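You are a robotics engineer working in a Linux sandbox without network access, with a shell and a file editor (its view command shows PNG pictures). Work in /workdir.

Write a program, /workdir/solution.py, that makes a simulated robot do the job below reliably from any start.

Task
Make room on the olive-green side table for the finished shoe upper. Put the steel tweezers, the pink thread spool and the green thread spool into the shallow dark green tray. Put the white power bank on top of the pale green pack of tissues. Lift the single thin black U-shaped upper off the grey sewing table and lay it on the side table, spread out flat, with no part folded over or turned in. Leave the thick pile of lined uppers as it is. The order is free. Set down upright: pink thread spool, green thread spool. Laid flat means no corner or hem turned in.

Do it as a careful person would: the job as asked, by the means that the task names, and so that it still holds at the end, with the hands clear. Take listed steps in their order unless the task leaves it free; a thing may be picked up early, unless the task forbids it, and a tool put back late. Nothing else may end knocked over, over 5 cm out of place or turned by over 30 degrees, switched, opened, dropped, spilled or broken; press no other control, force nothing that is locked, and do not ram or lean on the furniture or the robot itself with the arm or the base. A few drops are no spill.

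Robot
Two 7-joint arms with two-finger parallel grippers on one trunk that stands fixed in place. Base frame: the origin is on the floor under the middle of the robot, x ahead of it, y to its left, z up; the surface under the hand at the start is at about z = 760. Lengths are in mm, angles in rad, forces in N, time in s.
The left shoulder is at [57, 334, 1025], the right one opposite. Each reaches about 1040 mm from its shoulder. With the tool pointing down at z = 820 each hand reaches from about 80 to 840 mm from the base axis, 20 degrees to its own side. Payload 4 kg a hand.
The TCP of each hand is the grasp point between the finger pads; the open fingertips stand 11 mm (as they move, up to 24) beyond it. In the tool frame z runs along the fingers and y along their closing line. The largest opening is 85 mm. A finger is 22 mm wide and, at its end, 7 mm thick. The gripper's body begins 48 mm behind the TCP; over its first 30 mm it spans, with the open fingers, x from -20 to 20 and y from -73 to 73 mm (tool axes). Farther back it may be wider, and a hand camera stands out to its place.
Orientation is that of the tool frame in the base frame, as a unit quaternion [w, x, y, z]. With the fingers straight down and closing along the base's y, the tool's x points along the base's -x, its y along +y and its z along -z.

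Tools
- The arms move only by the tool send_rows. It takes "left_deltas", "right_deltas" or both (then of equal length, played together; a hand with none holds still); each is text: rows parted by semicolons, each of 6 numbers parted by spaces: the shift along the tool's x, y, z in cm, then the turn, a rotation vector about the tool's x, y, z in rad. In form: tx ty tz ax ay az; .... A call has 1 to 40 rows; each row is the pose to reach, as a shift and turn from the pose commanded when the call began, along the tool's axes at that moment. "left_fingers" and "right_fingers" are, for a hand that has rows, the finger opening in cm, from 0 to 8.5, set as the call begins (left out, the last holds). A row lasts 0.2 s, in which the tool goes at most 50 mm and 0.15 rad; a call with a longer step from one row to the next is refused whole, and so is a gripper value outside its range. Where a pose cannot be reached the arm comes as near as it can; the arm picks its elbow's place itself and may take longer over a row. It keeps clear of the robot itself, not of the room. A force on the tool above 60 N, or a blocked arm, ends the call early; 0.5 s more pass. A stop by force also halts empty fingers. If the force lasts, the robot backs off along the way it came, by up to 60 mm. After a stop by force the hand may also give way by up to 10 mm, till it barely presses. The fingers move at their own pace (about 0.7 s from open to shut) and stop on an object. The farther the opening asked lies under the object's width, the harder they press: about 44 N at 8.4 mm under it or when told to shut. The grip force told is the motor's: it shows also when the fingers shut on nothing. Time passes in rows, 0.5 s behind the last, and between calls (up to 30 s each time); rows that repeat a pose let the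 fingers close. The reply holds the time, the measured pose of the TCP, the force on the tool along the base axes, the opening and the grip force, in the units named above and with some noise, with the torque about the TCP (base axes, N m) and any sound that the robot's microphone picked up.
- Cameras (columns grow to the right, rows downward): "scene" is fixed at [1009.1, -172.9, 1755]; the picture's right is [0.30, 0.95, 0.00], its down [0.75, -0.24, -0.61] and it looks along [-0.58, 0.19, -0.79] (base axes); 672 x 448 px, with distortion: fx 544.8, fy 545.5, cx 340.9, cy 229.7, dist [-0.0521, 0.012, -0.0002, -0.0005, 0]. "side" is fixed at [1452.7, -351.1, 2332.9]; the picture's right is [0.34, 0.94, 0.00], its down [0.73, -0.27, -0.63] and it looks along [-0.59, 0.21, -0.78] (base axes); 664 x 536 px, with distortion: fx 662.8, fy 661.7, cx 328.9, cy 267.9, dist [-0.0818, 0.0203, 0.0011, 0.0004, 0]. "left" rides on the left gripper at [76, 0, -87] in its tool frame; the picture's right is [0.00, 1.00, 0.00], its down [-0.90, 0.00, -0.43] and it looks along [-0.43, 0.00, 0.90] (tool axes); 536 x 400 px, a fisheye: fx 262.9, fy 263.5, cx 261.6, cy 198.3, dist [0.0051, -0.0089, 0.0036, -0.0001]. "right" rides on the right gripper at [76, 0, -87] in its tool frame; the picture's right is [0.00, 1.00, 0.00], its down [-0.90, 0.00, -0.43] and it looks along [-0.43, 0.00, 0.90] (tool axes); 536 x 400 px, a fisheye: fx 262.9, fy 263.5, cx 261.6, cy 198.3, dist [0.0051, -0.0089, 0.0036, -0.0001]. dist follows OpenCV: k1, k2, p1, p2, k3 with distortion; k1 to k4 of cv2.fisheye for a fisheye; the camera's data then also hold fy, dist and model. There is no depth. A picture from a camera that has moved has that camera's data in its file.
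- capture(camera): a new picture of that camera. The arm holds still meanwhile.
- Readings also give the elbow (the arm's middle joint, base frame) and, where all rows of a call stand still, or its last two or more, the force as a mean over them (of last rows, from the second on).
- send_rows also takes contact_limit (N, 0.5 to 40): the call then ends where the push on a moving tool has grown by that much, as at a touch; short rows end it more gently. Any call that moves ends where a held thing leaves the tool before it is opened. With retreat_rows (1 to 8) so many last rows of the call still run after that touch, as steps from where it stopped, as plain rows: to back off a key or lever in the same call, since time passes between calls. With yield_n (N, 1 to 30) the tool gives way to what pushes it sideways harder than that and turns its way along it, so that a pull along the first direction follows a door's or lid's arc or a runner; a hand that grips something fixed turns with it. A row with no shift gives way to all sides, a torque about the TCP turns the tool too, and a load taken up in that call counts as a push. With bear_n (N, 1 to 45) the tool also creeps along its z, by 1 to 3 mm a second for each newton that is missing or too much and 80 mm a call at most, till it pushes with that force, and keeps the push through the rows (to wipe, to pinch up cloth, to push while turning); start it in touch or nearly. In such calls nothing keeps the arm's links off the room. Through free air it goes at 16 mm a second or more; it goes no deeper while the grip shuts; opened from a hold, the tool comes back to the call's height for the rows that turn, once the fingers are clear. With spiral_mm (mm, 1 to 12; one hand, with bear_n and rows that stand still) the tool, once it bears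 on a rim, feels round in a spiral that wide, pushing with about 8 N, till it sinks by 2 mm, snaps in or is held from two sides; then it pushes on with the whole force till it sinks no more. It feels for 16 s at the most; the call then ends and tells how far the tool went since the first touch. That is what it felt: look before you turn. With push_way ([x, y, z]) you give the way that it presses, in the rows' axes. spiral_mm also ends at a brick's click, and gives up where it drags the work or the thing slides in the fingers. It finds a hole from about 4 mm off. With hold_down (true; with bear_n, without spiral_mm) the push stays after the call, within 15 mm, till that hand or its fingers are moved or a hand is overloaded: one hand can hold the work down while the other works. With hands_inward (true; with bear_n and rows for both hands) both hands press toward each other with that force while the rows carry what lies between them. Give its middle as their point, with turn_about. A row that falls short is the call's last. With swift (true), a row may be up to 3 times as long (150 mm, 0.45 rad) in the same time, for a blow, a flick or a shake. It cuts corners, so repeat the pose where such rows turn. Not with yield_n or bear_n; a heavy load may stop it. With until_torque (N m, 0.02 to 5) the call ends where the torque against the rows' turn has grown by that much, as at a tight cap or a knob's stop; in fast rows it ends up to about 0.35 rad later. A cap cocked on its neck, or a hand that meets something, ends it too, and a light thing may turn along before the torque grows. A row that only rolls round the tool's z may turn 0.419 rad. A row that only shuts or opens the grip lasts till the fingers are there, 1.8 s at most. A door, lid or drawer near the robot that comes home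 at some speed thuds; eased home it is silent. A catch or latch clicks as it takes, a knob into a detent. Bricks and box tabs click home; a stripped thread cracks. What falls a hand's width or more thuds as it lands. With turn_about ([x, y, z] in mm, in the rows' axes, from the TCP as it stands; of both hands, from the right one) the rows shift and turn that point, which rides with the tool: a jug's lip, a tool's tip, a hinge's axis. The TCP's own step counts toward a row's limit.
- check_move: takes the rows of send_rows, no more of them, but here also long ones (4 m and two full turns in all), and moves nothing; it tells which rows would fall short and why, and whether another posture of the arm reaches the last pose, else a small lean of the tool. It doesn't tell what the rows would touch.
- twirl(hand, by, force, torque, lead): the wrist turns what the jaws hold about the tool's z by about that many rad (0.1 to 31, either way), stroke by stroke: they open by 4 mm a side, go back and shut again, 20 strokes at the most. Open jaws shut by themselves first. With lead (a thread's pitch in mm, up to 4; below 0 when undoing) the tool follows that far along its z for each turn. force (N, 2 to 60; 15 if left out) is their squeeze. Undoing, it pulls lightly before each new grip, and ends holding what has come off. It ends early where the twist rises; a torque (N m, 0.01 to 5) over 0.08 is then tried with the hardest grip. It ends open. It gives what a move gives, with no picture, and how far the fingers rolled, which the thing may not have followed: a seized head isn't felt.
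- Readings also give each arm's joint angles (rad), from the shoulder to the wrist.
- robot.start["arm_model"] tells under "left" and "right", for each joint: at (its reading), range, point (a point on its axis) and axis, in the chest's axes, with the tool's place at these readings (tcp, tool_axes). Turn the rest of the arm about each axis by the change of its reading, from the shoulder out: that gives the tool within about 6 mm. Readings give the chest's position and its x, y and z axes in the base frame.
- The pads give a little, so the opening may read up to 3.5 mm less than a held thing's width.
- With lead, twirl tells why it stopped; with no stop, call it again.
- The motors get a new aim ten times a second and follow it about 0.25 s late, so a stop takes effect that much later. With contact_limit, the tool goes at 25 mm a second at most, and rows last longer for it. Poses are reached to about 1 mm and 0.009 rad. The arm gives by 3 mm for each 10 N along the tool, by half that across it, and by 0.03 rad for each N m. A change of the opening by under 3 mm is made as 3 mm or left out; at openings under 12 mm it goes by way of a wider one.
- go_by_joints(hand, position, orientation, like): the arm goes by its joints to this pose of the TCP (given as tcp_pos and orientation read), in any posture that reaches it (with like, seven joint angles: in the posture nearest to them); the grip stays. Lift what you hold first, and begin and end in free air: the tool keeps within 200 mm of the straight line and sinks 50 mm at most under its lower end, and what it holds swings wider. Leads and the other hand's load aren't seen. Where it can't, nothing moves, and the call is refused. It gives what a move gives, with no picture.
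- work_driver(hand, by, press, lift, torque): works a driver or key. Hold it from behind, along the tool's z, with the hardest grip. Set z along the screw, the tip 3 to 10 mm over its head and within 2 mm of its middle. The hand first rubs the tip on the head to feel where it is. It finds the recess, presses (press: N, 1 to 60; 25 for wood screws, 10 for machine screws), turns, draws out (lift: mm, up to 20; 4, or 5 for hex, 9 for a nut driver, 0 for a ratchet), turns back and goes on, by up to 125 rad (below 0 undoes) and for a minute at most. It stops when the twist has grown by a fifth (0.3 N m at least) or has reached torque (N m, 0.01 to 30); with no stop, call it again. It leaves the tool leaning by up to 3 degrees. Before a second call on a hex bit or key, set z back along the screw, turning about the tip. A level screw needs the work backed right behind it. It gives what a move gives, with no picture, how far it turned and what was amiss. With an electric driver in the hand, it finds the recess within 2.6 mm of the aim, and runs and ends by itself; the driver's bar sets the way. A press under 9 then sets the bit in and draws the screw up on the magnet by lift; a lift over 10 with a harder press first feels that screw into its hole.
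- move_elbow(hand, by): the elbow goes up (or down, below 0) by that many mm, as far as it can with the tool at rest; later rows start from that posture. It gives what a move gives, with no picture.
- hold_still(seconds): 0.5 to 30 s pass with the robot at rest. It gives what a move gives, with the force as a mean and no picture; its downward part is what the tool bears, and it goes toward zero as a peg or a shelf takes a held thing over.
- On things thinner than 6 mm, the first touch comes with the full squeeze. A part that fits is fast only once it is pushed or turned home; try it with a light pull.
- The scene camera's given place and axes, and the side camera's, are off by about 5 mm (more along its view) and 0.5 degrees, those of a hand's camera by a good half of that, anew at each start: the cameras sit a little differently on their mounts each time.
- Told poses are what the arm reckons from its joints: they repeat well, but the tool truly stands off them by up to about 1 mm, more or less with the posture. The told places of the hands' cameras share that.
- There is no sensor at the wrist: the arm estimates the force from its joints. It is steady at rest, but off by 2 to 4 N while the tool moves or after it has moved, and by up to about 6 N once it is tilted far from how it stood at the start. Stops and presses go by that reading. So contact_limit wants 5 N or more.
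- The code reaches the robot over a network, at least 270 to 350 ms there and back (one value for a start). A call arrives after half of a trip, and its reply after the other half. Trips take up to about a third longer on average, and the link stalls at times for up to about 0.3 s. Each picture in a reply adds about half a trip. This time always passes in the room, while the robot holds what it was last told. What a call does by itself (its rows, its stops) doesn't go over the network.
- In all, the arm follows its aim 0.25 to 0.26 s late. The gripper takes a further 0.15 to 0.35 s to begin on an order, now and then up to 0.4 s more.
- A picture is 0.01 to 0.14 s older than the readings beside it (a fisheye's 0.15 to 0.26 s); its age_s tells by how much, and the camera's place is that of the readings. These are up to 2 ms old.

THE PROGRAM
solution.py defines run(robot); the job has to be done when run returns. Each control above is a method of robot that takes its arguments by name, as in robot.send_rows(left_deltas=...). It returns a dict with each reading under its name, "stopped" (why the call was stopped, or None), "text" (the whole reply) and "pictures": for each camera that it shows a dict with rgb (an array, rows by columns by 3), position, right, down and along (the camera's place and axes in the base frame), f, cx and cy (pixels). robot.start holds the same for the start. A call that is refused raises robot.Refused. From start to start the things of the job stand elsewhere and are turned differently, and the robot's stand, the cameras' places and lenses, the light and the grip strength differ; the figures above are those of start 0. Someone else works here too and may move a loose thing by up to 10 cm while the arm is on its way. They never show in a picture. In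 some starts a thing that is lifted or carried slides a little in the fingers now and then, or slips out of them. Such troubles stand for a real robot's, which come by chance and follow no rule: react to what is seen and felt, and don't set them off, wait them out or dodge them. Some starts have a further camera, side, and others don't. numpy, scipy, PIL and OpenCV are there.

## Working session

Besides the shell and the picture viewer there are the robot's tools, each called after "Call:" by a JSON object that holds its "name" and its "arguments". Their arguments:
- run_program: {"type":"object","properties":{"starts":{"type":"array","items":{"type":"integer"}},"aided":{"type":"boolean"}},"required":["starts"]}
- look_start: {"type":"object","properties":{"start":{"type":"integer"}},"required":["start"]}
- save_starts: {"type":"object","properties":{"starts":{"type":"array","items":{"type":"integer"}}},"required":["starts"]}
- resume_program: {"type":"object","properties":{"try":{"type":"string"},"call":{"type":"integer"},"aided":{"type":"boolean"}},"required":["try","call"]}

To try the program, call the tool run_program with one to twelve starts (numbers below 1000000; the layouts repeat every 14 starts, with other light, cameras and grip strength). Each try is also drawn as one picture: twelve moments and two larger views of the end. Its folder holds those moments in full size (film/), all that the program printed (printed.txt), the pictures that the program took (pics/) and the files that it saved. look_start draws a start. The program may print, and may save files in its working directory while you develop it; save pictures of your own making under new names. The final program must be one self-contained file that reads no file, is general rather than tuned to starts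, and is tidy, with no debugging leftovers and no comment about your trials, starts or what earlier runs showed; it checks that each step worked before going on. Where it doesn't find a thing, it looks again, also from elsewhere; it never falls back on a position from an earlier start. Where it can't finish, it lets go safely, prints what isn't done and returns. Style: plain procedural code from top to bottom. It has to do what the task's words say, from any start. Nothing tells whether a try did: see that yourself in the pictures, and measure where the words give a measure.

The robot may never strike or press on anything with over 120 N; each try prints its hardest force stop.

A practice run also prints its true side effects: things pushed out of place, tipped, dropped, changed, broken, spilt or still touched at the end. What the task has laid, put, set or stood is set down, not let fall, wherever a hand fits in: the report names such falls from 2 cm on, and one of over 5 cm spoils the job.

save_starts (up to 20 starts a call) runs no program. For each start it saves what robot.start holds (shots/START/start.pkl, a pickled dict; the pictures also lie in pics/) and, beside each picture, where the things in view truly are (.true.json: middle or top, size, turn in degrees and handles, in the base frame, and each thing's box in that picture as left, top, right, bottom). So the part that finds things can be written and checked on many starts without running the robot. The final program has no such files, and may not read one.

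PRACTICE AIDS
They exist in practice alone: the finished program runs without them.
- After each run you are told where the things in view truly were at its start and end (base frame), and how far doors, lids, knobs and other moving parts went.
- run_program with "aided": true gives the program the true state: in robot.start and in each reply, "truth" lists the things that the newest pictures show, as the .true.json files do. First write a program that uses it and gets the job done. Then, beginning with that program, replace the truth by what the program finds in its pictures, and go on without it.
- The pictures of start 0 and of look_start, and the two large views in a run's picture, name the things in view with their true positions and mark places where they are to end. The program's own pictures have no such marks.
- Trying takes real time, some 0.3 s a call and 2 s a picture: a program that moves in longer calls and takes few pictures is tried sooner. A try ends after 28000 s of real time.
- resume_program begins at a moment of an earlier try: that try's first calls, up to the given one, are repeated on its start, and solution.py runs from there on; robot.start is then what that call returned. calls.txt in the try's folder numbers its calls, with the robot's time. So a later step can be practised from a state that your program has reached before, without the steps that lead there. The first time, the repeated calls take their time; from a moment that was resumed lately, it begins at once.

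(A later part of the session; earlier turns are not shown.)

Call:
{"name": "run_program", "arguments": {"starts": [112,113,114,115,116,117,118,119,120,121,122,123]}}

```text
start 112: the program ran to its end; ended at 301 s after 120 calls; force stops 0; side effects: none; picture: runs/029_start112/film.png
truly, at the start (base frame, mm): tweezers middle [340.0, 95.0, 764.0], turned -85.0 degrees; bobbin tray middle [310.0, -280.0, 765.0], turned -90.0 degrees; thread spool middle [370.0, 250.0, 781.0], turned -90.0 degrees; thread spool middle [470.0, 150.0, 781.0], turned -90.0 degrees; power bank middle [274.0, 141.0, 770.0], turned -87.0 degrees; pack of tissues middle [370.0, -450.0, 772.0], turned -90.0 degrees; shoe upper middle [574.0, -116.0, 762.0], its own corners [[463.0, -53.0, 762.0], [459.0, -208.0, 762.0], [727.0, -216.0, 762.0], [631.0, 57.0, 762.0]], 100% lying open; side table top [470.0, 400.0, 760.0], turned -90.0 degrees
truly, at the end (base frame, mm): tweezers middle [288.0, -286.0, 768.0], turned -89.0 degrees; bobbin tray middle [310.0, -280.0, 765.0], turned -90.0 degrees; thread spool middle [331.0, -247.0, 785.0], turned -89.0 degrees; thread spool middle [330.0, -315.0, 785.0], turned -120.0 degrees; power bank middle [370.0, -450.0, 794.0], turned -91.0 degrees; pack of tissues middle [370.0, -450.0, 772.0], turned -90.0 degrees; shoe upper middle [473.0, 401.0, 762.0], its own corners [[372.0, 323.0, 762.0], [509.0, 260.0, 762.0], [626.0, 501.0, 762.0], [333.0, 519.0, 762.0]], 100% lying open; side table top [470.0, 400.0, 760.0], turned -90.0 degrees; foot pressure screw middle [448.0, -587.0, 1019.0], turned to 135.0 degrees (shut 0.0, open 270.0); pre-tension nut middle [363.0, -625.0, 980.0], turned to 135.0 degrees (shut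 0.0, open 270.0); foot lifter middle [489.0, -570.0, 862.0], turned to -0.0 degrees (shut 0.0, open 80.0); winder spindle middle [450.0, -775.0, 996.0], turned to 0.0 degrees (shut 0.0, open 360.0); winder latch middle [433.0, -812.0, 1003.0], turned to 0.0 degrees (shut 0.0, open 48.0); presser foot middle [439.0, -588.0, 784.0], slid to -0.0 (shut 0.0, open 13.0); slide plate middle [430.0, -548.0, 760.0], slid to -0.0 (shut 0.0, open 45.0); seam key middle [456.0, -875.0, 1025.0], slid to -0.0 (shut 0.0, open 3.0)
truly, parts that move: foot pressure screw turns from 0 (shut) to 270 (open) degrees: 135 at the start, 135 to 135 on the way, 135 at the end; foot lifter turns from 0 (shut) to 80 (open) degrees: -0 at the start, -0 to -0 on the way, -0 at the end; tension nut turns from 0 (shut) to 270 (open) degrees: 135 at the start, 135 to 135 on the way, 135 at the end; pre-tension nut turns from 0 (shut) to 270 (open) degrees: 135 at the start, 135 to 135 on the way, 135 at the end; slide plate slides from 0 (shut) to 45 (open) mm: -0 at the start, -0 to -0 on the way, -0 at the end; presser foot slides from 0 (shut) to 13 (open) mm: -0 at the start, -0 to -0 on the way, -0 at the end; needle bar slides from 0 (shut) to 31 (open) mm: 0 at the start, 0 to 0 on the way, 0 at the end; winder spindle turns from 0 (shut) to 360 (open) degrees: 0 at the start, 0 to 0 on the way, 0 at the end
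Could not shift the power bank: stopped in row 10 (right hand): the force on the tool changed by as much as was asked; the commanded pose now lies on the row's line, as far along as the tool got
Could not shift the power bank: stopped in row 6 (right hand): the held thing left the tool; the commanded pose is now the measured one
All done.

start 113: the program ran to its end; ended at 280 s after 109 calls; force stops 0; side effects: none; picture: runs/029_start113/film.png
truly, at the start (base frame, mm): tweezers middle [407.0, 301.0, 764.0], turned -120.0 degrees; bobbin tray middle [323.0, -171.0, 765.0], turned -47.0 degrees; thread spool middle [252.0, 352.0, 781.0], turned 52.0 degrees; thread spool middle [624.0, 166.0, 781.0], turned -172.0 degrees; power bank middle [452.0, 145.0, 770.0], turned -118.0 degrees; pack of tissues middle [325.0, -517.0, 772.0], turned 92.0 degrees; shoe upper middle [574.0, -166.0, 762.0], its own corners [[463.0, -103.0, 762.0], [459.0, -258.0, 762.0], [727.0, -266.0, 762.0], [631.0, 7.0, 762.0]], 100% lying open; side table top [470.0, 350.0, 760.0], turned -90.0 degrees
truly, at the end (base frame, mm): tweezers middle [309.0, -188.0, 768.0], turned 134.0 degrees; bobbin tray middle [323.0, -171.0, 765.0], turned -47.0 degrees; thread spool middle [312.0, -133.0, 785.0], turned -16.0 degrees; thread spool middle [362.0, -184.0, 785.0], turned 145.0 degrees; power bank middle [326.0, -510.0, 794.0], turned 3.0 degrees; pack of tissues middle [325.0, -517.0, 772.0], turned 92.0 degrees; shoe upper middle [473.0, 353.0, 762.0], its own corners [[373.0, 274.0, 762.0], [510.0, 212.0, 762.0], [626.0, 454.0, 762.0], [333.0, 471.0, 762.0]], 100% lying open; side table top [470.0, 350.0, 760.0], turned -90.0 degrees; foot pressure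 screw middle [448.0, -637.0, 1019.0], turned to 135.0 degrees (shut 0.0, open 270.0); pre-tension nut middle [363.0, -675.0, 980.0], turned to 135.0 degrees (shut 0.0, open 270.0); foot lifter middle [489.0, -620.0, 862.0], turned to -0.0 degrees (shut 0.0, open 80.0); winder spindle middle [450.0, -825.0, 996.0], turned to 0.0 degrees (shut 0.0, open 360.0); winder latch middle [433.0, -862.0, 1003.0], turned to 0.0 degrees (shut 0.0, open 48.0); presser foot middle [439.0, -638.0, 784.0], slid to -0.0 (shut 0.0, open 13.0); slide plate middle [430.0, -598.0, 760.0], slid to -0.0 (shut 0.0, open 45.0); seam key middle [456.0, -925.0, 1025.0], slid to -0.0 (shut 0.0, open 3.0)
truly, parts that move: foot pressure screw turns from 0 (shut) to 270 (open) degrees: 135 at the start, 135 to 135 on the way, 135 at the end; foot lifter turns from 0 (shut) to 80 (open) degrees: -0 at the start, -0 to -0 on the way, -0 at the end; pre-tension nut turns from 0 (shut) to 270 (open) degrees: 135 at the start, 135 to 135 on the way, 135 at the end; winder spindle turns from 0 (shut) to 360 (open) degrees: 0 at the start, 0 to 0 on the way, 0 at the end; presser foot slides from 0 (shut) to 13 (open) mm: -0 at the start, -0 to -0 on the way, -0 at the end; slide plate slides from 0 (shut) to 45 (open) mm: -0 at the start, -0 to -0 on the way, -0 at the end; needle bar slides from 0 (shut) to 31 (open) mm: 0 at the start, 0 to 0 on the way, 0 at the end; tension nut turns from 0 (shut) to 270 (open) degrees: 135 at the start, 135 to 135 on the way, 135 at the end
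Could not shift the power bank: stopped in row 10 (right hand): the force on the tool changed by as much as was asked; the commanded pose now lies on the row's line, as far along as the tool got
All done.

start 114: the program ran to its end; ended at 330 s after 128 calls; force stops 0; side effects: none; picture: runs/029_start114/film.png
truly, at the start (base frame, mm): tweezers middle [614.0, 154.0, 764.0], turned -157.0 degrees; bobbin tray middle [431.0, -253.0, 765.0], turned -80.0 degrees; thread spool middle [615.0, 654.0, 781.0], turned 147.0 degrees; thread spool middle [500.0, 216.0, 781.0], turned 54.0 degrees; power bank middle [502.0, 474.0, 770.0], turned 0.0 degrees; pack of tissues middle [571.0, -356.0, 772.0], turned 3.0 degrees; shoe upper middle [674.0, -67.0, 762.0], its own corners [[563.0, -3.0, 762.0], [559.0, -158.0, 762.0], [827.0, -166.0, 762.0], [731.0, 107.0, 762.0]], 100% lying open; side table top [570.0, 450.0, 760.0], turned -90.0 degrees
truly, at the end (base frame, mm): tweezers middle [409.0, -258.0, 768.0], turned 100.0 degrees; bobbin tray middle [431.0, -254.0, 765.0], turned -80.0 degrees; thread spool middle [444.0, -216.0, 785.0], turned 106.0 degrees; thread spool middle [454.0, -285.0, 785.0], turned 39.0 degrees; power bank middle [572.0, -357.0, 794.0], turned -86.0 degrees; pack of tissues middle [571.0, -356.0, 772.0], turned 3.0 degrees; shoe upper middle [575.0, 451.0, 762.0], its own corners [[475.0, 372.0, 762.0], [614.0, 311.0, 762.0], [727.0, 555.0, 762.0], [433.0, 568.0, 762.0]], 100% lying open; side table top [570.0, 450.0, 760.0], turned -90.0 degrees; pre-tension nut middle [463.0, -575.0, 980.0], turned to 135.0 degrees (shut 0.0, open 270.0); foot pressure screw middle [548.0, -537.0, 1019.0], turned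 to 135.0 degrees (shut 0.0, open 270.0); tension nut middle [470.0, -574.0, 877.0], turned to 135.0 degrees (shut 0.0, open 270.0); winder spindle middle [550.0, -725.0, 996.0], turned to 0.0 degrees (shut 0.0, open 360.0); winder latch middle [533.0, -762.0, 1003.0], turned to 0.0 degrees (shut 0.0, open 48.0); foot lifter middle [589.0, -520.0, 862.0], turned to -0.0 degrees (shut 0.0, open 80.0); stitch length dial middle [459.0, -762.0, 892.0], turned to 90.0 degrees (shut 0.0, open 180.0); seam key middle [556.0, -825.0, 1025.0], slid to -0.0 (shut 0.0, open 3.0)
truly, parts that move: foot pressure screw turns from 0 (shut) to 270 (open) degrees: 135 at the start, 135 to 135 on the way, 135 at the end; take-up lever turns from 0 (shut) to 45 (open) degrees: 0 at the start, 0 to 0 on the way, 0 at the end; pre-tension nut turns from 0 (shut) to 270 (open) degrees: 135 at the start, 135 to 135 on the way, 135 at the end; foot lifter turns from 0 (shut) to 80 (open) degrees: -0 at the start, -0 to -0 on the way, -0 at the end; tension nut turns from 0 (shut) to 270 (open) degrees: 135 at the start, 135 to 135 on the way, 135 at the end; slide plate slides from 0 (shut) to 45 (open) mm: -0 at the start, -0 to -0 on the way, -0 at the end; presser foot slides from 0 (shut) to 13 (open) mm: -0 at the start, -0 to -0 on the way, -0 at the end; needle bar slides from 0 (shut) to 31 (open) mm: 0 at the start, 0 to 0 on the way, 0 at the end
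Could not shift the power bank: no hold on it, or no way to its place
All done.

start 115: the program ran to its end; ended at 281 s after 114 calls; force stops 0; side effects: none; picture: runs/029_start115/film.png
truly, at the start (base frame, mm): tweezers middle [279.0, 143.0, 764.0], turned -129.0 degrees; bobbin tray middle [304.0, -99.0, 765.0], turned -178.0 degrees; thread spool middle [419.0, 542.0, 781.0], turned 60.0 degrees; thread spool middle [358.0, 522.0, 781.0], turned -108.0 degrees; power bank middle [494.0, 371.0, 770.0], turned 74.0 degrees; pack of tissues middle [331.0, -322.0, 772.0], turned 90.0 degrees; shoe upper middle [574.0, -66.0, 762.0], its own corners [[463.0, -3.0, 762.0], [459.0, -158.0, 762.0], [727.0, -166.0, 762.0], [631.0, 107.0, 762.0]], 100% lying open; side table top [470.0, 450.0, 760.0], turned -90.0 degrees
truly, at the end (base frame, mm): tweezers middle [302.0, -75.0, 768.0], turned -179.0 degrees; bobbin tray middle [304.0, -98.0, 765.0], turned -178.0 degrees; thread spool middle [340.0, -115.0, 785.0], turned 61.0 degrees; thread spool middle [270.0, -116.0, 785.0], turned -144.0 degrees; power bank middle [329.0, -331.0, 794.0], turned 1.0 degrees; pack of tissues middle [331.0, -322.0, 772.0], turned 90.0 degrees; shoe upper middle [472.0, 448.0, 762.0], its own corners [[372.0, 368.0, 762.0], [510.0, 307.0, 762.0], [624.0, 551.0, 762.0], [330.0, 564.0, 762.0]], 100% lying open; side table top [470.0, 450.0, 760.0], turned -90.0 degrees; foot pressure screw middle [448.0, -537.0, 1019.0], turned to 135.0 degrees (shut 0.0, open 270.0); pre-tension nut middle [363.0, -575.0, 980.0], turned to 135.0 degrees (shut 0.0, open 270.0); winder spindle middle [450.0, -725.0, 996.0], turned to 0.0 degrees (shut 0.0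, open 360.0); winder latch middle [433.0, -762.0, 1003.0], turned to 0.0 degrees (shut 0.0, open 48.0); foot lifter middle [489.0, -520.0, 862.0], turned to -0.0 degrees (shut 0.0, open 80.0); seam key middle [456.0, -825.0, 1025.0], slid to -0.0 (shut 0.0, open 3.0); stitch length dial middle [359.0, -762.0, 892.0], turned to 90.0 degrees (shut 0.0, open 180.0); presser foot middle [439.0, -538.0, 784.0], slid to -0.0 (shut 0.0, open 13.0)
truly, parts that move: foot pressure screw turns from 0 (shut) to 270 (open) degrees: 135 at the start, 135 to 135 on the way, 135 at the end; pre-tension nut turns from 0 (shut) to 270 (open) degrees: 135 at the start, 135 to 135 on the way, 135 at the end; foot lifter turns from 0 (shut) to 80 (open) degrees: -0 at the start, -0 to -0 on the way, -0 at the end; slide plate slides from 0 (shut) to 45 (open) mm: -0 at the start, -0 to -0 on the way, -0 at the end; presser foot slides from 0 (shut) to 13 (open) mm: -0 at the start, -0 to -0 on the way, -0 at the end; needle bar slides from 0 (shut) to 31 (open) mm: 0 at the start, 0 to 0 on the way, 0 at the end; tension nut turns from 0 (shut) to 270 (open) degrees: 135 at the start, 135 to 135 on the way, 135 at the end; stitch length dial turns from 0 (shut) to 180 (open) degrees: 90 at the start, 90 to 90 on the way, 90 at the end
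Could not shift the tweezers: no hold on it, or no way to its place
All done.

start 116: the program ran to its end; ended at 426 s after 169 calls; force stops 0; side effects: none; picture: runs/029_start116/film.png
truly, at the start (base frame, mm): tweezers middle [438.0, 439.0, 764.0], turned -91.0 degrees; bobbin tray middle [383.0, -306.0, 765.0], turned -128.0 degrees; thread spool middle [517.0, 184.0, 781.0], turned -69.0 degrees; thread spool middle [493.0, 343.0, 781.0], turned -178.0 degrees; power bank middle [432.0, 171.0, 770.0], turned -91.0 degrees; pack of tissues middle [486.0, -508.0, 772.0], turned -75.0 degrees; shoe upper middle [674.0, -167.0, 762.0], its own corners [[563.0, -103.0, 762.0], [559.0, -258.0, 762.0], [827.0, -266.0, 762.0], [731.0, 7.0, 762.0]], 100% lying open; side table top [570.0, 350.0, 760.0], turned -90.0 degrees
truly, at the end (base frame, mm): tweezers middle [365.0, -292.0, 768.0], turned -130.0 degrees; bobbin tray middle [383.0, -307.0, 765.0], turned -128.0 degrees; thread spool middle [419.0, -292.0, 785.0], turned -81.0 degrees; thread spool middle [377.0, -347.0, 785.0], turned -10.0 degrees; power bank middle [493.0, -499.0, 794.0], turned -73.0 degrees; pack of tissues middle [486.0, -508.0, 772.0], turned -75.0 degrees; shoe upper middle [571.0, 353.0, 762.0], its own corners [[471.0, 275.0, 762.0], [607.0, 212.0, 762.0], [726.0, 453.0, 762.0], [431.0, 471.0, 762.0]], 100% lying open; side table top [570.0, 350.0, 760.0], turned -90.0 degrees; foot pressure screw middle [548.0, -637.0, 1019.0], turned to 135.0 degrees (shut 0.0, open 270.0); take-up lever middle [490.0, -647.0, 969.0], turned to 0.0 degrees (shut 0.0, open 45.0); pre-tension nut middle [463.0, -675.0, 980.0], turned to 135.0 degrees (shut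 0.0, open 270.0); tension nut middle [470.0, -674.0, 877.0], turned to 135.0 degrees (shut 0.0, open 270.0); foot lifter middle [589.0, -620.0, 862.0], turned to -0.0 degrees (shut 0.0, open 80.0); winder spindle middle [550.0, -825.0, 996.0], turned to 0.0 degrees (shut 0.0, open 360.0); winder latch middle [533.0, -862.0, 1003.0], turned to 0.0 degrees (shut 0.0, open 48.0); presser foot middle [539.0, -638.0, 784.0], slid to -0.0 (shut 0.0, open 13.0)
truly, parts that move: foot pressure screw turns from 0 (shut) to 270 (open) degrees: 135 at the start, 135 to 135 on the way, 135 at the end; pre-tension nut turns from 0 (shut) to 270 (open) degrees: 135 at the start, 135 to 135 on the way, 135 at the end; take-up lever turns from 0 (shut) to 45 (open) degrees: 0 at the start, 0 to 0 on the way, 0 at the end; slide plate slides from 0 (shut) to 45 (open) mm: -0 at the start, -0 to -0 on the way, -0 at the end; foot lifter turns from 0 (shut) to 80 (open) degrees: -0 at the start, -0 to -0 on the way, -0 at the end; presser foot slides from 0 (shut) to 13 (open) mm: -0 at the start, -0 to -0 on the way, -0 at the end; tension nut turns from 0 (shut) to 270 (open) degrees: 135 at the start, 135 to 135 on the way, 135 at the end; needle bar slides from 0 (shut) to 31 (open) mm: 0 at the start, 0 to 0 on the way, 0 at the end
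Could not shift the green spool: stopped in row 11 (left hand): the held thing left the tool; the commanded pose is now the measured one
Could not shift the green spool: stopped in row 6 (right hand): the held thing left the tool; the commanded pose is now the measured one
All done.

start 117: the program ran to its end; ended at 292 s after 113 calls; force stops 0; side effects: none; picture: runs/029_start117/film.png
truly, at the start (base frame, mm): tweezers middle [388.0, 203.0, 764.0], turned 151.0 degrees; bobbin tray middle [472.0, -247.0, 765.0], turned 3.0 degrees; thread spool middle [624.0, 181.0, 781.0], turned 37.0 degrees; thread spool middle [766.0, 329.0, 781.0], turned -122.0 degrees; power bank middle [407.0, 436.0, 770.0], turned -119.0 degrees; pack of tissues middle [497.0, -418.0, 772.0], turned -95.0 degrees; shoe upper middle [674.0, -67.0, 762.0], its own corners [[563.0, -3.0, 762.0], [559.0, -158.0, 762.0], [827.0, -166.0, 762.0], [731.0, 107.0, 762.0]], 100% lying open; side table top [570.0, 450.0, 760.0], turned -90.0 degrees
truly, at the end (base frame, mm): tweezers middle [469.0, -224.0, 768.0], turned -177.0 degrees; bobbin tray middle [472.0, -246.0, 765.0], turned 3.0 degrees; thread spool middle [510.0, -262.0, 785.0], turned 14.0 degrees; thread spool middle [441.0, -266.0, 785.0], turned -179.0 degrees; power bank middle [497.0, -419.0, 794.0], turned -5.0 degrees; pack of tissues middle [497.0, -418.0, 772.0], turned -95.0 degrees; shoe upper middle [572.0, 452.0, 762.0], its own corners [[472.0, 373.0, 762.0], [611.0, 311.0, 762.0], [724.0, 554.0, 762.0], [431.0, 569.0, 762.0]], 100% lying open; side table top [570.0, 450.0, 760.0], turned -90.0 degrees; pre-tension nut middle [463.0, -575.0, 980.0], turned to 135.0 degrees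 (shut 0.0, open 270.0); foot pressure screw middle [548.0, -537.0, 1019.0], turned to 135.0 degrees (shut 0.0, open 270.0); tension nut middle [470.0, -574.0, 877.0], turned to 135.0 degrees (shut 0.0, open 270.0); winder spindle middle [550.0, -725.0, 996.0], turned to 0.0 degrees (shut 0.0, open 360.0); winder latch middle [533.0, -762.0, 1003.0], turned to 0.0 degrees (shut 0.0, open 48.0); foot lifter middle [589.0, -520.0, 862.0], turned to -0.0 degrees (shut 0.0, open 80.0); stitch length dial middle [459.0, -762.0, 892.0], turned to 90.0 degrees (shut 0.0, open 180.0); seam key middle [556.0, -825.0, 1025.0], slid to -0.0 (shut 0.0, open 3.0)
truly, parts that move: foot pressure screw turns from 0 (shut) to 270 (open) degrees: 135 at the start, 135 to 135 on the way, 135 at the end; pre-tension nut turns from 0 (shut) to 270 (open) degrees: 135 at the start, 135 to 135 on the way, 135 at the end; foot lifter turns from 0 (shut) to 80 (open) degrees: -0 at the start, -0 to -0 on the way, -0 at the end; tension nut turns from 0 (shut) to 270 (open) degrees: 135 at the start, 135 to 135 on the way, 135 at the end; needle bar slides from 0 (shut) to 31 (open) mm: 0 at the start, 0 to 0 on the way, 0 at the end; slide plate slides from 0 (shut) to 45 (open) mm: -0 at the start, -0 to 0.3 on the way, 0.2 at the end; presser foot slides from 0 (shut) to 13 (open) mm: -0 at the start, -0 to -0 on the way, -0 at the end; take-up lever turns from 0 (shut) to 45 (open) degrees: 0 at the start, 0 to 0 on the way, 0 at the end
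All done.

start 118: the program ran to its end; ended at 397 s after 169 calls; force stops 0; side effects: none; picture: runs/029_start118/film.png
truly, at the start (base frame, mm): tweezers middle [401.0, 119.0, 764.0], turned -124.0 degrees; bobbin tray middle [305.0, -135.0, 765.0], turned -41.0 degrees; thread spool middle [427.0, 554.0, 781.0], turned 140.0 degrees; thread spool middle [306.0, 377.0, 781.0], turned -50.0 degrees; power bank middle [295.0, 82.0, 770.0], turned 25.0 degrees; pack of tissues middle [264.0, -517.0, 772.0], turned -10.0 degrees; shoe upper middle [574.0, -166.0, 762.0], its own corners [[463.0, -103.0, 762.0], [459.0, -258.0, 762.0], [727.0, -266.0, 762.0], [631.0, 7.0, 762.0]], 100% lying open; side table top [470.0, 350.0, 760.0], turned -90.0 degrees
truly, at the end (base frame, mm): tweezers middle [291.0, -152.0, 768.0], turned 140.0 degrees; bobbin tray middle [305.0, -135.0, 765.0], turned -41.0 degrees; thread spool middle [291.0, -99.0, 785.0], turned -11.0 degrees; thread spool middle [344.0, -144.0, 785.0], turned -119.0 degrees; power bank middle [263.0, -516.0, 794.0], turned 169.0 degrees; pack of tissues middle [264.0, -517.0, 772.0], turned -10.0 degrees; shoe upper middle [488.0, 308.0, 762.0], its own corners [[361.0, 313.0, 762.0], [425.0, 178.0, 762.0], [670.0, 285.0, 762.0], [454.0, 482.0, 762.0]], 100% lying open; side table top [470.0, 350.0, 760.0], turned -90.0 degrees; foot pressure screw middle [448.0, -637.0, 1019.0], turned to 135.0 degrees (shut 0.0, open 270.0); pre-tension nut middle [363.0, -675.0, 980.0], turned to 135.0 degrees (shut 0.0, open 270.0); foot lifter middle [489.0, -620.0, 862.0], turned to -0.0 degrees (shut 0.0, open 80.0); winder spindle middle [450.0, -825.0, 996.0], turned to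 0.0 degrees (shut 0.0, open 360.0); winder latch middle [433.0, -862.0, 1003.0], turned to 0.0 degrees (shut 0.0, open 48.0); presser foot middle [439.0, -638.0, 784.0], slid to -0.0 (shut 0.0, open 13.0); slide plate middle [430.0, -598.0, 760.0], slid to -0.0 (shut 0.0, open 45.0); stitch length dial middle [359.0, -862.0, 892.0], turned to 90.0 degrees (shut 0.0, open 180.0)
truly, parts that move: foot pressure screw turns from 0 (shut) to 270 (open) degrees: 135 at the start, 135 to 135 on the way, 135 at the end; foot lifter turns from 0 (shut) to 80 (open) degrees: -0 at the start, -0 to -0 on the way, -0 at the end; slide plate slides from 0 (shut) to 45 (open) mm: -0 at the start, -0 to -0 on the way, -0 at the end; presser foot slides from 0 (shut) to 13 (open) mm: -0 at the start, -0 to -0 on the way, -0 at the end; pre-tension nut turns from 0 (shut) to 270 (open) degrees: 135 at the start, 135 to 135 on the way, 135 at the end; winder spindle turns from 0 (shut) to 360 (open) degrees: 0 at the start, 0 to 0 on the way, 0 at the end; tension nut turns from 0 (shut) to 270 (open) degrees: 135 at the start, 135 to 135 on the way, 135 at the end; needle bar slides from 0 (shut) to 31 (open) mm: 0 at the start, 0 to 0 on the way, 0 at the end
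Could not shift the pink spool: stopped in row 6 (left hand): the held thing left the tool; the commanded pose is now the measured one
Could not shift the pink spool: stopped in row 8 (left hand): the held thing left the tool; the commanded pose is now the measured one
Could not shift the pink spool: stopped in row 5 (left hand): the held thing left the tool; the commanded pose is now the measured one
The upper does not lie flat on the side table yet.
All done.

start 119: the program ran to its end; ended at 252 s after 97 calls; force stops 0; side effects: none; picture: runs/029_start119/film.png
truly, at the start (base frame, mm): tweezers middle [508.0, 417.0, 764.0], turned -113.0 degrees; bobbin tray middle [448.0, -55.0, 765.0], turned -2.0 degrees; thread spool middle [668.0, 255.0, 781.0], turned -43.0 degrees; thread spool middle [651.0, 407.0, 781.0], turned 171.0 degrees; power bank middle [412.0, 219.0, 770.0], turned -106.0 degrees; pack of tissues middle [516.0, -291.0, 772.0], turned -47.0 degrees; shoe upper middle [674.0, -66.0, 762.0], its own corners [[563.0, -3.0, 762.0], [559.0, -158.0, 762.0], [827.0, -166.0, 762.0], [731.0, 107.0, 762.0]], 100% lying open; side table top [570.0, 450.0, 760.0], turned -90.0 degrees
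truly, at the end (base frame, mm): tweezers middle [447.0, -79.0, 768.0], turned 178.0 degrees; bobbin tray middle [448.0, -56.0, 765.0], turned -2.0 degrees; thread spool middle [413.0, -36.0, 785.0], turned -52.0 degrees; thread spool middle [484.0, -39.0, 785.0], turned 123.0 degrees; power bank middle [524.0, -298.0, 794.0], turned -40.0 degrees; pack of tissues middle [516.0, -291.0, 772.0], turned -47.0 degrees; shoe upper middle [573.0, 449.0, 762.0], its own corners [[473.0, 369.0, 762.0], [612.0, 309.0, 762.0], [724.0, 553.0, 762.0], [430.0, 565.0, 762.0]], 100% lying open; side table top [570.0, 450.0, 760.0], turned -90.0 degrees; pre-tension nut middle [463.0, -575.0, 980.0], turned to 135.0 degrees (shut 0.0, open 270.0); foot pressure screw middle [548.0, -537.0, 1019.0], turned to 135.0 degrees (shut 0.0, open 270.0); tension nut middle [471.0, -574.0, 877.0], turned to 135.0 degrees (shut 0.0, open 270.0); winder spindle middle [550.0, -725.0, 996.0], turned to 0.0 degrees (shut 0.0, open 360.0); winder latch middle [533.0, -762.0, 1003.0], turned to 0.0 degrees (shut 0.0, open 48.0); foot lifter middle [589.0, -520.0, 862.0], turned to -0.0 degrees (shut 0.0, open 80.0); stitch length dial middle [459.0, -762.0, 892.0], turned to 90.0 degrees (shut 0.0, open 180.0); seam key middle [556.0, -825.0, 1025.0], slid to -0.0 (shut 0.0, open 3.0)
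truly, parts that move: foot pressure screw turns from 0 (shut) to 270 (open) degrees: 135 at the start, 135 to 135 on the way, 135 at the end; pre-tension nut turns from 0 (shut) to 270 (open) degrees: 135 at the start, 135 to 135 on the way, 135 at the end; foot lifter turns from 0 (shut) to 80 (open) degrees: -0 at the start, -0 to -0 on the way, -0 at the end; tension nut turns from 0 (shut) to 270 (open) degrees: 135 at the start, 135 to 135 on the way, 135 at the end; slide plate slides from 0 (shut) to 45 (open) mm: -0 at the start, -0 to -0 on the way, -0 at the end; presser foot slides from 0 (shut) to 13 (open) mm: -0 at the start, -0 to -0 on the way, -0 at the end; take-up lever turns from 0 (shut) to 45 (open) degrees: 0 at the start, 0 to 0 on the way, 0 at the end; needle bar slides from 0 (shut) to 31 (open) mm: 0 at the start, 0 to 0 on the way, 0 at the end
All done.

start 120: the program ran to its end; ended at 255 s after 102 calls; force stops 0; side effects: none; picture: runs/029_start120/film.png
truly, at the start (base frame, mm): tweezers middle [641.0, 230.0, 764.0], turned -56.0 degrees; bobbin tray middle [421.0, -80.0, 765.0], turned 147.0 degrees; thread spool middle [455.0, 260.0, 781.0], turned -93.0 degrees; thread spool middle [676.0, 369.0, 781.0], turned -140.0 degrees; power bank middle [366.0, 300.0, 770.0], turned 108.0 degrees; pack of tissues middle [484.0, -455.0, 772.0], turned 114.0 degrees; shoe upper middle [674.0, -117.0, 762.0], its own corners [[563.0, -53.0, 762.0], [559.0, -208.0, 762.0], [827.0, -216.0, 762.0], [731.0, 57.0, 762.0]], 100% lying open; side table top [570.0, 400.0, 760.0], turned -90.0 degrees
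truly, at the end (base frame, mm): tweezers middle [413.0, -102.0, 768.0], turned -32.0 degrees; bobbin tray middle [421.0, -81.0, 765.0], turned 147.0 degrees; thread spool middle [400.0, -46.0, 785.0], turned -130.0 degrees; thread spool middle [461.0, -85.0, 785.0], turned -123.0 degrees; power bank middle [481.0, -448.0, 794.0], turned 115.0 degrees; pack of tissues middle [484.0, -455.0, 772.0], turned 114.0 degrees; shoe upper middle [572.0, 400.0, 762.0], its own corners [[472.0, 321.0, 762.0], [608.0, 260.0, 762.0], [725.0, 501.0, 762.0], [430.0, 517.0, 762.0]], 100% lying open; side table top [570.0, 400.0, 760.0], turned -90.0 degrees; pre-tension nut middle [463.0, -625.0, 980.0], turned to 135.0 degrees (shut 0.0, open 270.0); foot pressure screw middle [548.0, -587.0, 1019.0], turned to 135.0 degrees (shut 0.0, open 270.0); winder spindle middle [550.0, -775.0, 996.0], turned to 0.0 degrees (shut 0.0, open 360.0); foot lifter middle [589.0, -570.0, 862.0], turned to -0.0 degrees (shut 0.0, open 80.0); winder latch middle [533.0, -812.0, 1003.0], turned to 0.0 degrees (shut 0.0, open 48.0); presser foot middle [539.0, -588.0, 784.0], slid to -0.0 (shut 0.0, open 13.0); stitch length dial middle [459.0, -812.0, 892.0], turned to 90.0 degrees (shut 0.0, open 180.0); slide plate middle [530.0, -548.0, 760.0], slid to -0.0 (shut 0.0, open 45.0)
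truly, parts that move: foot pressure screw turns from 0 (shut) to 270 (open) degrees: 135 at the start, 135 to 135 on the way, 135 at the end; pre-tension nut turns from 0 (shut) to 270 (open) degrees: 135 at the start, 135 to 135 on the way, 135 at the end; foot lifter turns from 0 (shut) to 80 (open) degrees: -0 at the start, -0 to -0 on the way, -0 at the end; tension nut turns from 0 (shut) to 270 (open) degrees: 135 at the start, 135 to 135 on the way, 135 at the end; take-up lever turns from 0 (shut) to 45 (open) degrees: 0 at the start, 0 to 0 on the way, 0 at the end; presser foot slides from 0 (shut) to 13 (open) mm: -0 at the start, -0 to -0 on the way, -0 at the end; stitch length dial turns from 0 (shut) to 180 (open) degrees: 90 at the start, 90 to 90 on the way, 90 at the end; slide plate slides from 0 (shut) to 45 (open) mm: -0 at the start, -0 to -0 on the way, -0 at the end
All done.

start 121: the program ran to its end; ended at 250 s after 99 calls; force stops 0; side effects: none; picture: runs/029_start121/film.png
truly, at the start (base frame, mm): tweezers middle [282.0, 77.0, 764.0], turned 132.0 degrees; bobbin tray middle [336.0, -360.0, 765.0], turned -87.0 degrees; thread spool middle [402.0, 379.0, 781.0], turned -174.0 degrees; thread spool middle [538.0, 70.0, 781.0], turned 5.0 degrees; power bank middle [334.0, 221.0, 770.0], turned -139.0 degrees; pack of tissues middle [411.0, -526.0, 772.0], turned -90.0 degrees; shoe upper middle [574.0, -166.0, 762.0], its own corners [[463.0, -103.0, 762.0], [459.0, -258.0, 762.0], [727.0, -266.0, 762.0], [631.0, 7.0, 762.0]], 100% lying open; side table top [470.0, 350.0, 760.0], turned -90.0 degrees
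truly, at the end (base frame, mm): tweezers middle [310.0, -359.0, 768.0], turned 94.0 degrees; bobbin tray middle [333.0, -360.0, 765.0], turned -87.0 degrees; thread spool middle [352.0, -326.0, 785.0], turned 114.0 degrees; thread spool middle [355.0, -395.0, 785.0], turned -47.0 degrees; power bank middle [411.0, -527.0, 794.0], turned 0.0 degrees; pack of tissues middle [411.0, -526.0, 772.0], turned -90.0 degrees; shoe upper middle [479.0, 350.0, 762.0], its own corners [[379.0, 271.0, 762.0], [514.0, 209.0, 762.0], [634.0, 449.0, 762.0], [338.0, 468.0, 762.0]], 100% lying open; side table top [470.0, 350.0, 760.0], turned -90.0 degrees; foot pressure screw middle [448.0, -637.0, 1019.0], turned to 135.0 degrees (shut 0.0, open 270.0); pre-tension nut middle [363.0, -675.0, 980.0], turned to 135.0 degrees (shut 0.0, open 270.0); foot lifter middle [489.0, -620.0, 862.0], turned to -0.0 degrees (shut 0.0, open 80.0); winder spindle middle [450.0, -825.0, 996.0], turned to 0.0 degrees (shut 0.0, open 360.0); winder latch middle [433.0, -862.0, 1003.0], turned to 0.0 degrees (shut 0.0, open 48.0); presser foot middle [439.0, -638.0, 784.0], slid to -0.0 (shut 0.0, open 13.0); slide plate middle [430.0, -598.0, 760.0], slid to -0.0 (shut 0.0, open 45.0)
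truly, parts that move: foot pressure screw turns from 0 (shut) to 270 (open) degrees: 135 at the start, 135 to 135 on the way, 135 at the end; foot lifter turns from 0 (shut) to 80 (open) degrees: -0 at the start, -0 to -0 on the way, -0 at the end; slide plate slides from 0 (shut) to 45 (open) mm: 0 at the start, 0 to 0 on the way, -0 at the end; presser foot slides from 0 (shut) to 13 (open) mm: -0 at the start, -0 to -0 on the way, -0 at the end; tension nut turns from 0 (shut) to 270 (open) degrees: 135 at the start, 135 to 135 on the way, 135 at the end; needle bar slides from 0 (shut) to 31 (open) mm: 0 at the start, 0 to 0 on the way, 0 at the end; winder spindle turns from 0 (shut) to 360 (open) degrees: 0 at the start, 0 to 0 on the way, 0 at the end; winder latch turns from 0 (shut) to 48 (open) degrees: 0 at the start, 0 to 0 on the way, 0 at the end
All done.

start 122: the program ran to its end; ended at 251 s after 98 calls; force stops 0; side effects: none; picture: runs/029_start122/film.png
truly, at the start (base frame, mm): tweezers middle [404.0, 316.0, 764.0], turned 103.0 degrees; bobbin tray middle [321.0, -87.0, 765.0], turned -100.0 degrees; thread spool middle [529.0, 502.0, 781.0], turned -74.0 degrees; thread spool middle [616.0, 476.0, 781.0], turned -157.0 degrees; power bank middle [371.0, 450.0, 770.0], turned 135.0 degrees; pack of tissues middle [372.0, -312.0, 772.0], turned -177.0 degrees; shoe upper middle [624.0, -117.0, 762.0], its own corners [[513.0, -53.0, 762.0], [509.0, -208.0, 762.0], [777.0, -216.0, 762.0], [681.0, 57.0, 762.0]], 100% lying open; side table top [520.0, 400.0, 760.0], turned -90.0 degrees
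truly, at the end (base frame, mm): tweezers middle [300.0, -82.0, 768.0], turned 80.0 degrees; bobbin tray middle [321.0, -87.0, 765.0], turned -100.0 degrees; thread spool middle [346.0, -59.0, 785.0], turned -57.0 degrees; thread spool middle [335.0, -124.0, 785.0], turned -155.0 degrees; power bank middle [371.0, -314.0, 794.0], turned 3.0 degrees; pack of tissues middle [372.0, -312.0, 772.0], turned -177.0 degrees; shoe upper middle [527.0, 400.0, 762.0], its own corners [[425.0, 323.0, 762.0], [560.0, 259.0, 762.0], [683.0, 497.0, 762.0], [388.0, 520.0, 762.0]], 100% lying open; side table top [520.0, 400.0, 760.0], turned -90.0 degrees; foot pressure screw middle [498.0, -587.0, 1019.0], turned to 135.0 degrees (shut 0.0, open 270.0); pre-tension nut middle [413.0, -625.0, 980.0], turned to 135.0 degrees (shut 0.0, open 270.0); winder spindle middle [500.0, -775.0, 996.0], turned to 0.0 degrees (shut 0.0, open 360.0); foot lifter middle [539.0, -570.0, 862.0], turned to -0.0 degrees (shut 0.0, open 80.0); winder latch middle [483.0, -812.0, 1003.0], turned to 0.0 degrees (shut 0.0, open 48.0); presser foot middle [489.0, -588.0, 784.0], slid to -0.0 (shut 0.0, open 13.0); stitch length dial middle [409.0, -812.0, 892.0], turned to 90.0 degrees (shut 0.0, open 180.0); slide plate middle [480.0, -548.0, 760.0], slid to -0.0 (shut 0.0, open 45.0)
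truly, parts that move: foot pressure screw turns from 0 (shut) to 270 (open) degrees: 135 at the start, 135 to 135 on the way, 135 at the end; foot lifter turns from 0 (shut) to 80 (open) degrees: -0 at the start, -0 to -0 on the way, -0 at the end; tension nut turns from 0 (shut) to 270 (open) degrees: 135 at the start, 135 to 135 on the way, 135 at the end; take-up lever turns from 0 (shut) to 45 (open) degrees: 0 at the start, 0 to 0 on the way, 0 at the end; pre-tension nut turns from 0 (shut) to 270 (open) degrees: 135 at the start, 135 to 135 on the way, 135 at the end; presser foot slides from 0 (shut) to 13 (open) mm: -0 at the start, -0 to -0 on the way, -0 at the end; slide plate slides from 0 (shut) to 45 (open) mm: -0 at the start, -0 to -0 on the way, -0 at the end; needle bar slides from 0 (shut) to 31 (open) mm: 0 at the start, 0 to 0 on the way, 0 at the end
All done.

start 123: the program ran to its end; ended at 250 s after 98 calls; force stops 0; side effects: none; picture: runs/029_start123/film.png
truly, at the start (base frame, mm): tweezers middle [491.0, 132.0, 764.0], turned -135.0 degrees; bobbin tray middle [408.0, -196.0, 765.0], turned -112.0 degrees; thread spool middle [384.0, 404.0, 781.0], turned 22.0 degrees; thread spool middle [453.0, 310.0, 781.0], turned 61.0 degrees; power bank middle [350.0, 196.0, 770.0], turned -102.0 degrees; pack of tissues middle [398.0, -397.0, 772.0], turned 118.0 degrees; shoe upper middle [674.0, -117.0, 762.0], its own corners [[563.0, -53.0, 762.0], [559.0, -208.0, 762.0], [827.0, -216.0, 762.0], [731.0, 57.0, 762.0]], 100% lying open; side table top [570.0, 400.0, 760.0], turned -90.0 degrees
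truly, at the end (base frame, mm): tweezers middle [386.0, -190.0, 768.0], turned -112.0 degrees; bobbin tray middle [408.0, -196.0, 765.0], turned -112.0 degrees; thread spool middle [435.0, -169.0, 785.0], turned 16.0 degrees; thread spool middle [413.0, -233.0, 785.0], turned 6.0 degrees; power bank middle [398.0, -399.0, 794.0], turned -61.0 degrees; pack of tissues middle [398.0, -397.0, 772.0], turned 118.0 degrees; shoe upper middle [572.0, 399.0, 762.0], its own corners [[472.0, 321.0, 762.0], [609.0, 258.0, 762.0], [726.0, 500.0, 762.0], [432.0, 517.0, 762.0]], 100% lying open; side table top [570.0, 400.0, 760.0], turned -90.0 degrees; pre-tension nut middle [463.0, -625.0, 980.0], turned to 135.0 degrees (shut 0.0, open 270.0); foot pressure screw middle [548.0, -587.0, 1019.0], turned to 135.0 degrees (shut 0.0, open 270.0); winder spindle middle [550.0, -775.0, 996.0], turned to 0.0 degrees (shut 0.0, open 360.0); foot lifter middle [589.0, -570.0, 862.0], turned to -0.0 degrees (shut 0.0, open 80.0); winder latch middle [533.0, -812.0, 1003.0], turned to 0.0 degrees (shut 0.0, open 48.0); presser foot middle [539.0, -588.0, 784.0], slid to -0.0 (shut 0.0, open 13.0); stitch length dial middle [459.0, -812.0, 892.0], turned to 90.0 degrees (shut 0.0, open 180.0); slide plate middle [530.0, -548.0, 760.0], slid to -0.0 (shut 0.0, open 45.0)
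truly, parts that move: foot pressure screw turns from 0 (shut) to 270 (open) degrees: 135 at the start, 135 to 135 on the way, 135 at the end; pre-tension nut turns from 0 (shut) to 270 (open) degrees: 135 at the start, 135 to 135 on the way, 135 at the end; foot lifter turns from 0 (shut) to 80 (open) degrees: -0 at the start, -0 to -0 on the way, -0 at the end; take-up lever turns from 0 (shut) to 45 (open) degrees: 0 at the start, 0 to 0 on the way, 0 at the end; tension nut turns from 0 (shut) to 270 (open) degrees: 135 at the start, 135 to 135 on the way, 135 at the end; slide plate slides from 0 (shut) to 45 (open) mm: -0 at the start, -0 to -0 on the way, -0 at the end; presser foot slides from 0 (shut) to 13 (open) mm: -0 at the start, -0 to -0 on the way, -0 at the end; needle bar slides from 0 (shut) to 31 (open) mm: 0 at the start, 0 to 0 on the way, 0 at the end
All done.
```

```bash
cd /workdir; python - <<'EOF'
import glob,cv2,numpy as np,os
rows=[]
for s,a,b in ((112,6,15),(113,6,15),(114,6,15),(115,6,15),(118,-9,None)):
    fs=sorted(f for f in glob.glob('/workdir/runs/029_start%s/pics/*.png'%s) if 'left' in f or 'right' in f)[a:b]
    ims=[]
    for f in fs:
        im=cv2.resize(cv2.imread(f)[20:340,68:468],(200,160),interpolation=cv2.INTER_AREA)
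        cv2.putText(im,'%s %s'%(s,os.path.basename(f)[:5]),(2,12),0,0.4,(0,255,255),1);ims.append(im)
    rows.append(np.hstack(ims))
cv2.imwrite('/workdir/dev/m.png',np.vstack(rows))
EOF
```

```text
(no output)
```

View /workdir/dev/m.png

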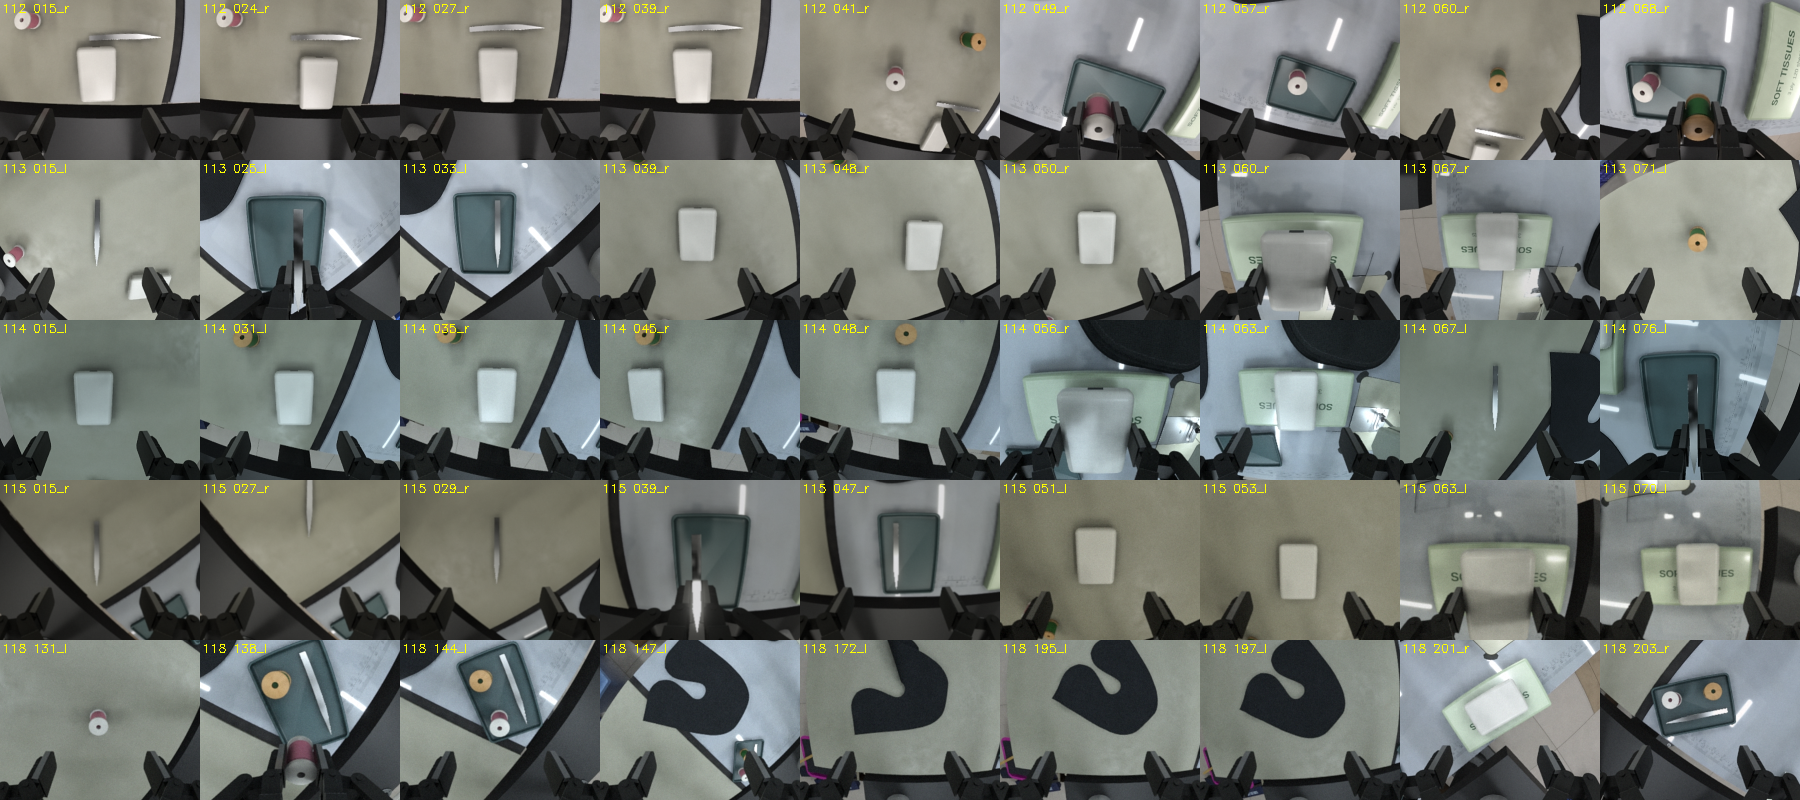

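```bash
cd /workdir; python - <<'EOF'
import glob,cv2,numpy as np,os
cells=[]
for s in range(112,124):
    fs=sorted(f for f in glob.glob('/workdir/runs/029_start%s/pics/*.png'%s) if 'left' in f or 'right' in f)[-3:]
    ims=[]
    for f in fs:
        im=cv2.resize(cv2.imread(f)[10:280,115:415],(200,180),interpolation=cv2.INTER_AREA)
        cv2.putText(im,'%s'%s,(2,12),0,0.45,(0,255,255),1);ims.append(im)
    cells.append(np.hstack(ims))
cv2.imwrite('/workdir/dev/m.png',np.vstack([np.hstack(cells[i:i+3]) for i in range(0,12,3)]))
EOF
cmp solution.py runs/029_start123/solution.py && echo same; awk 'length>120' solution.py | wc -l; grep -n "open(\|pickle\|truth\|import" solution.py
```

```text
same
0
9:from collections import Counter
10:from itertools import product
12:import cv2
13:import numpy as np
14:from scipy.spatial import cKDTree
15:from scipy.spatial.transform import Rotation
```

View /workdir/dev/m.png

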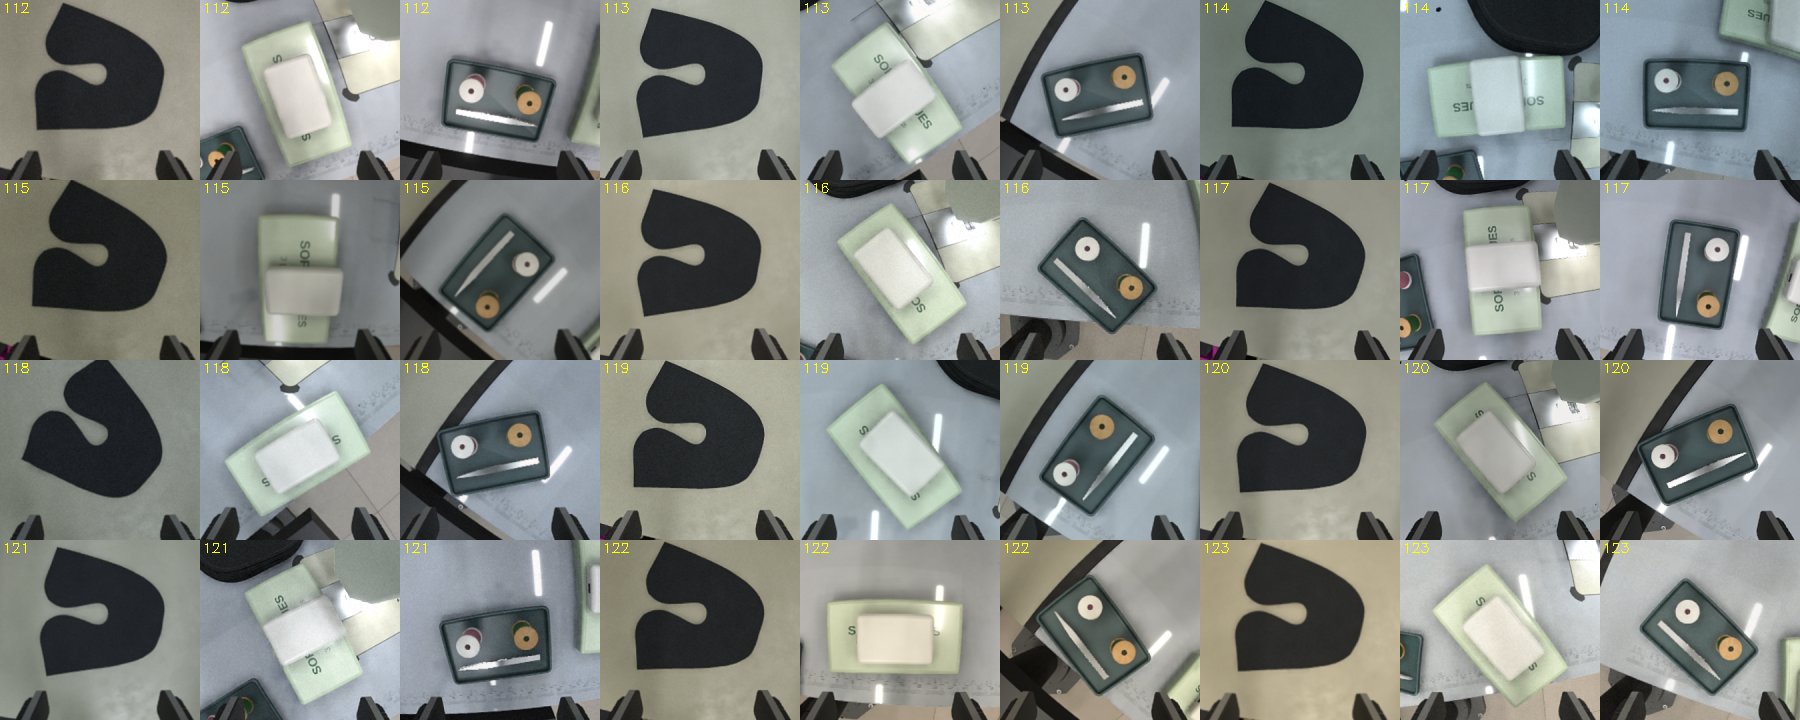

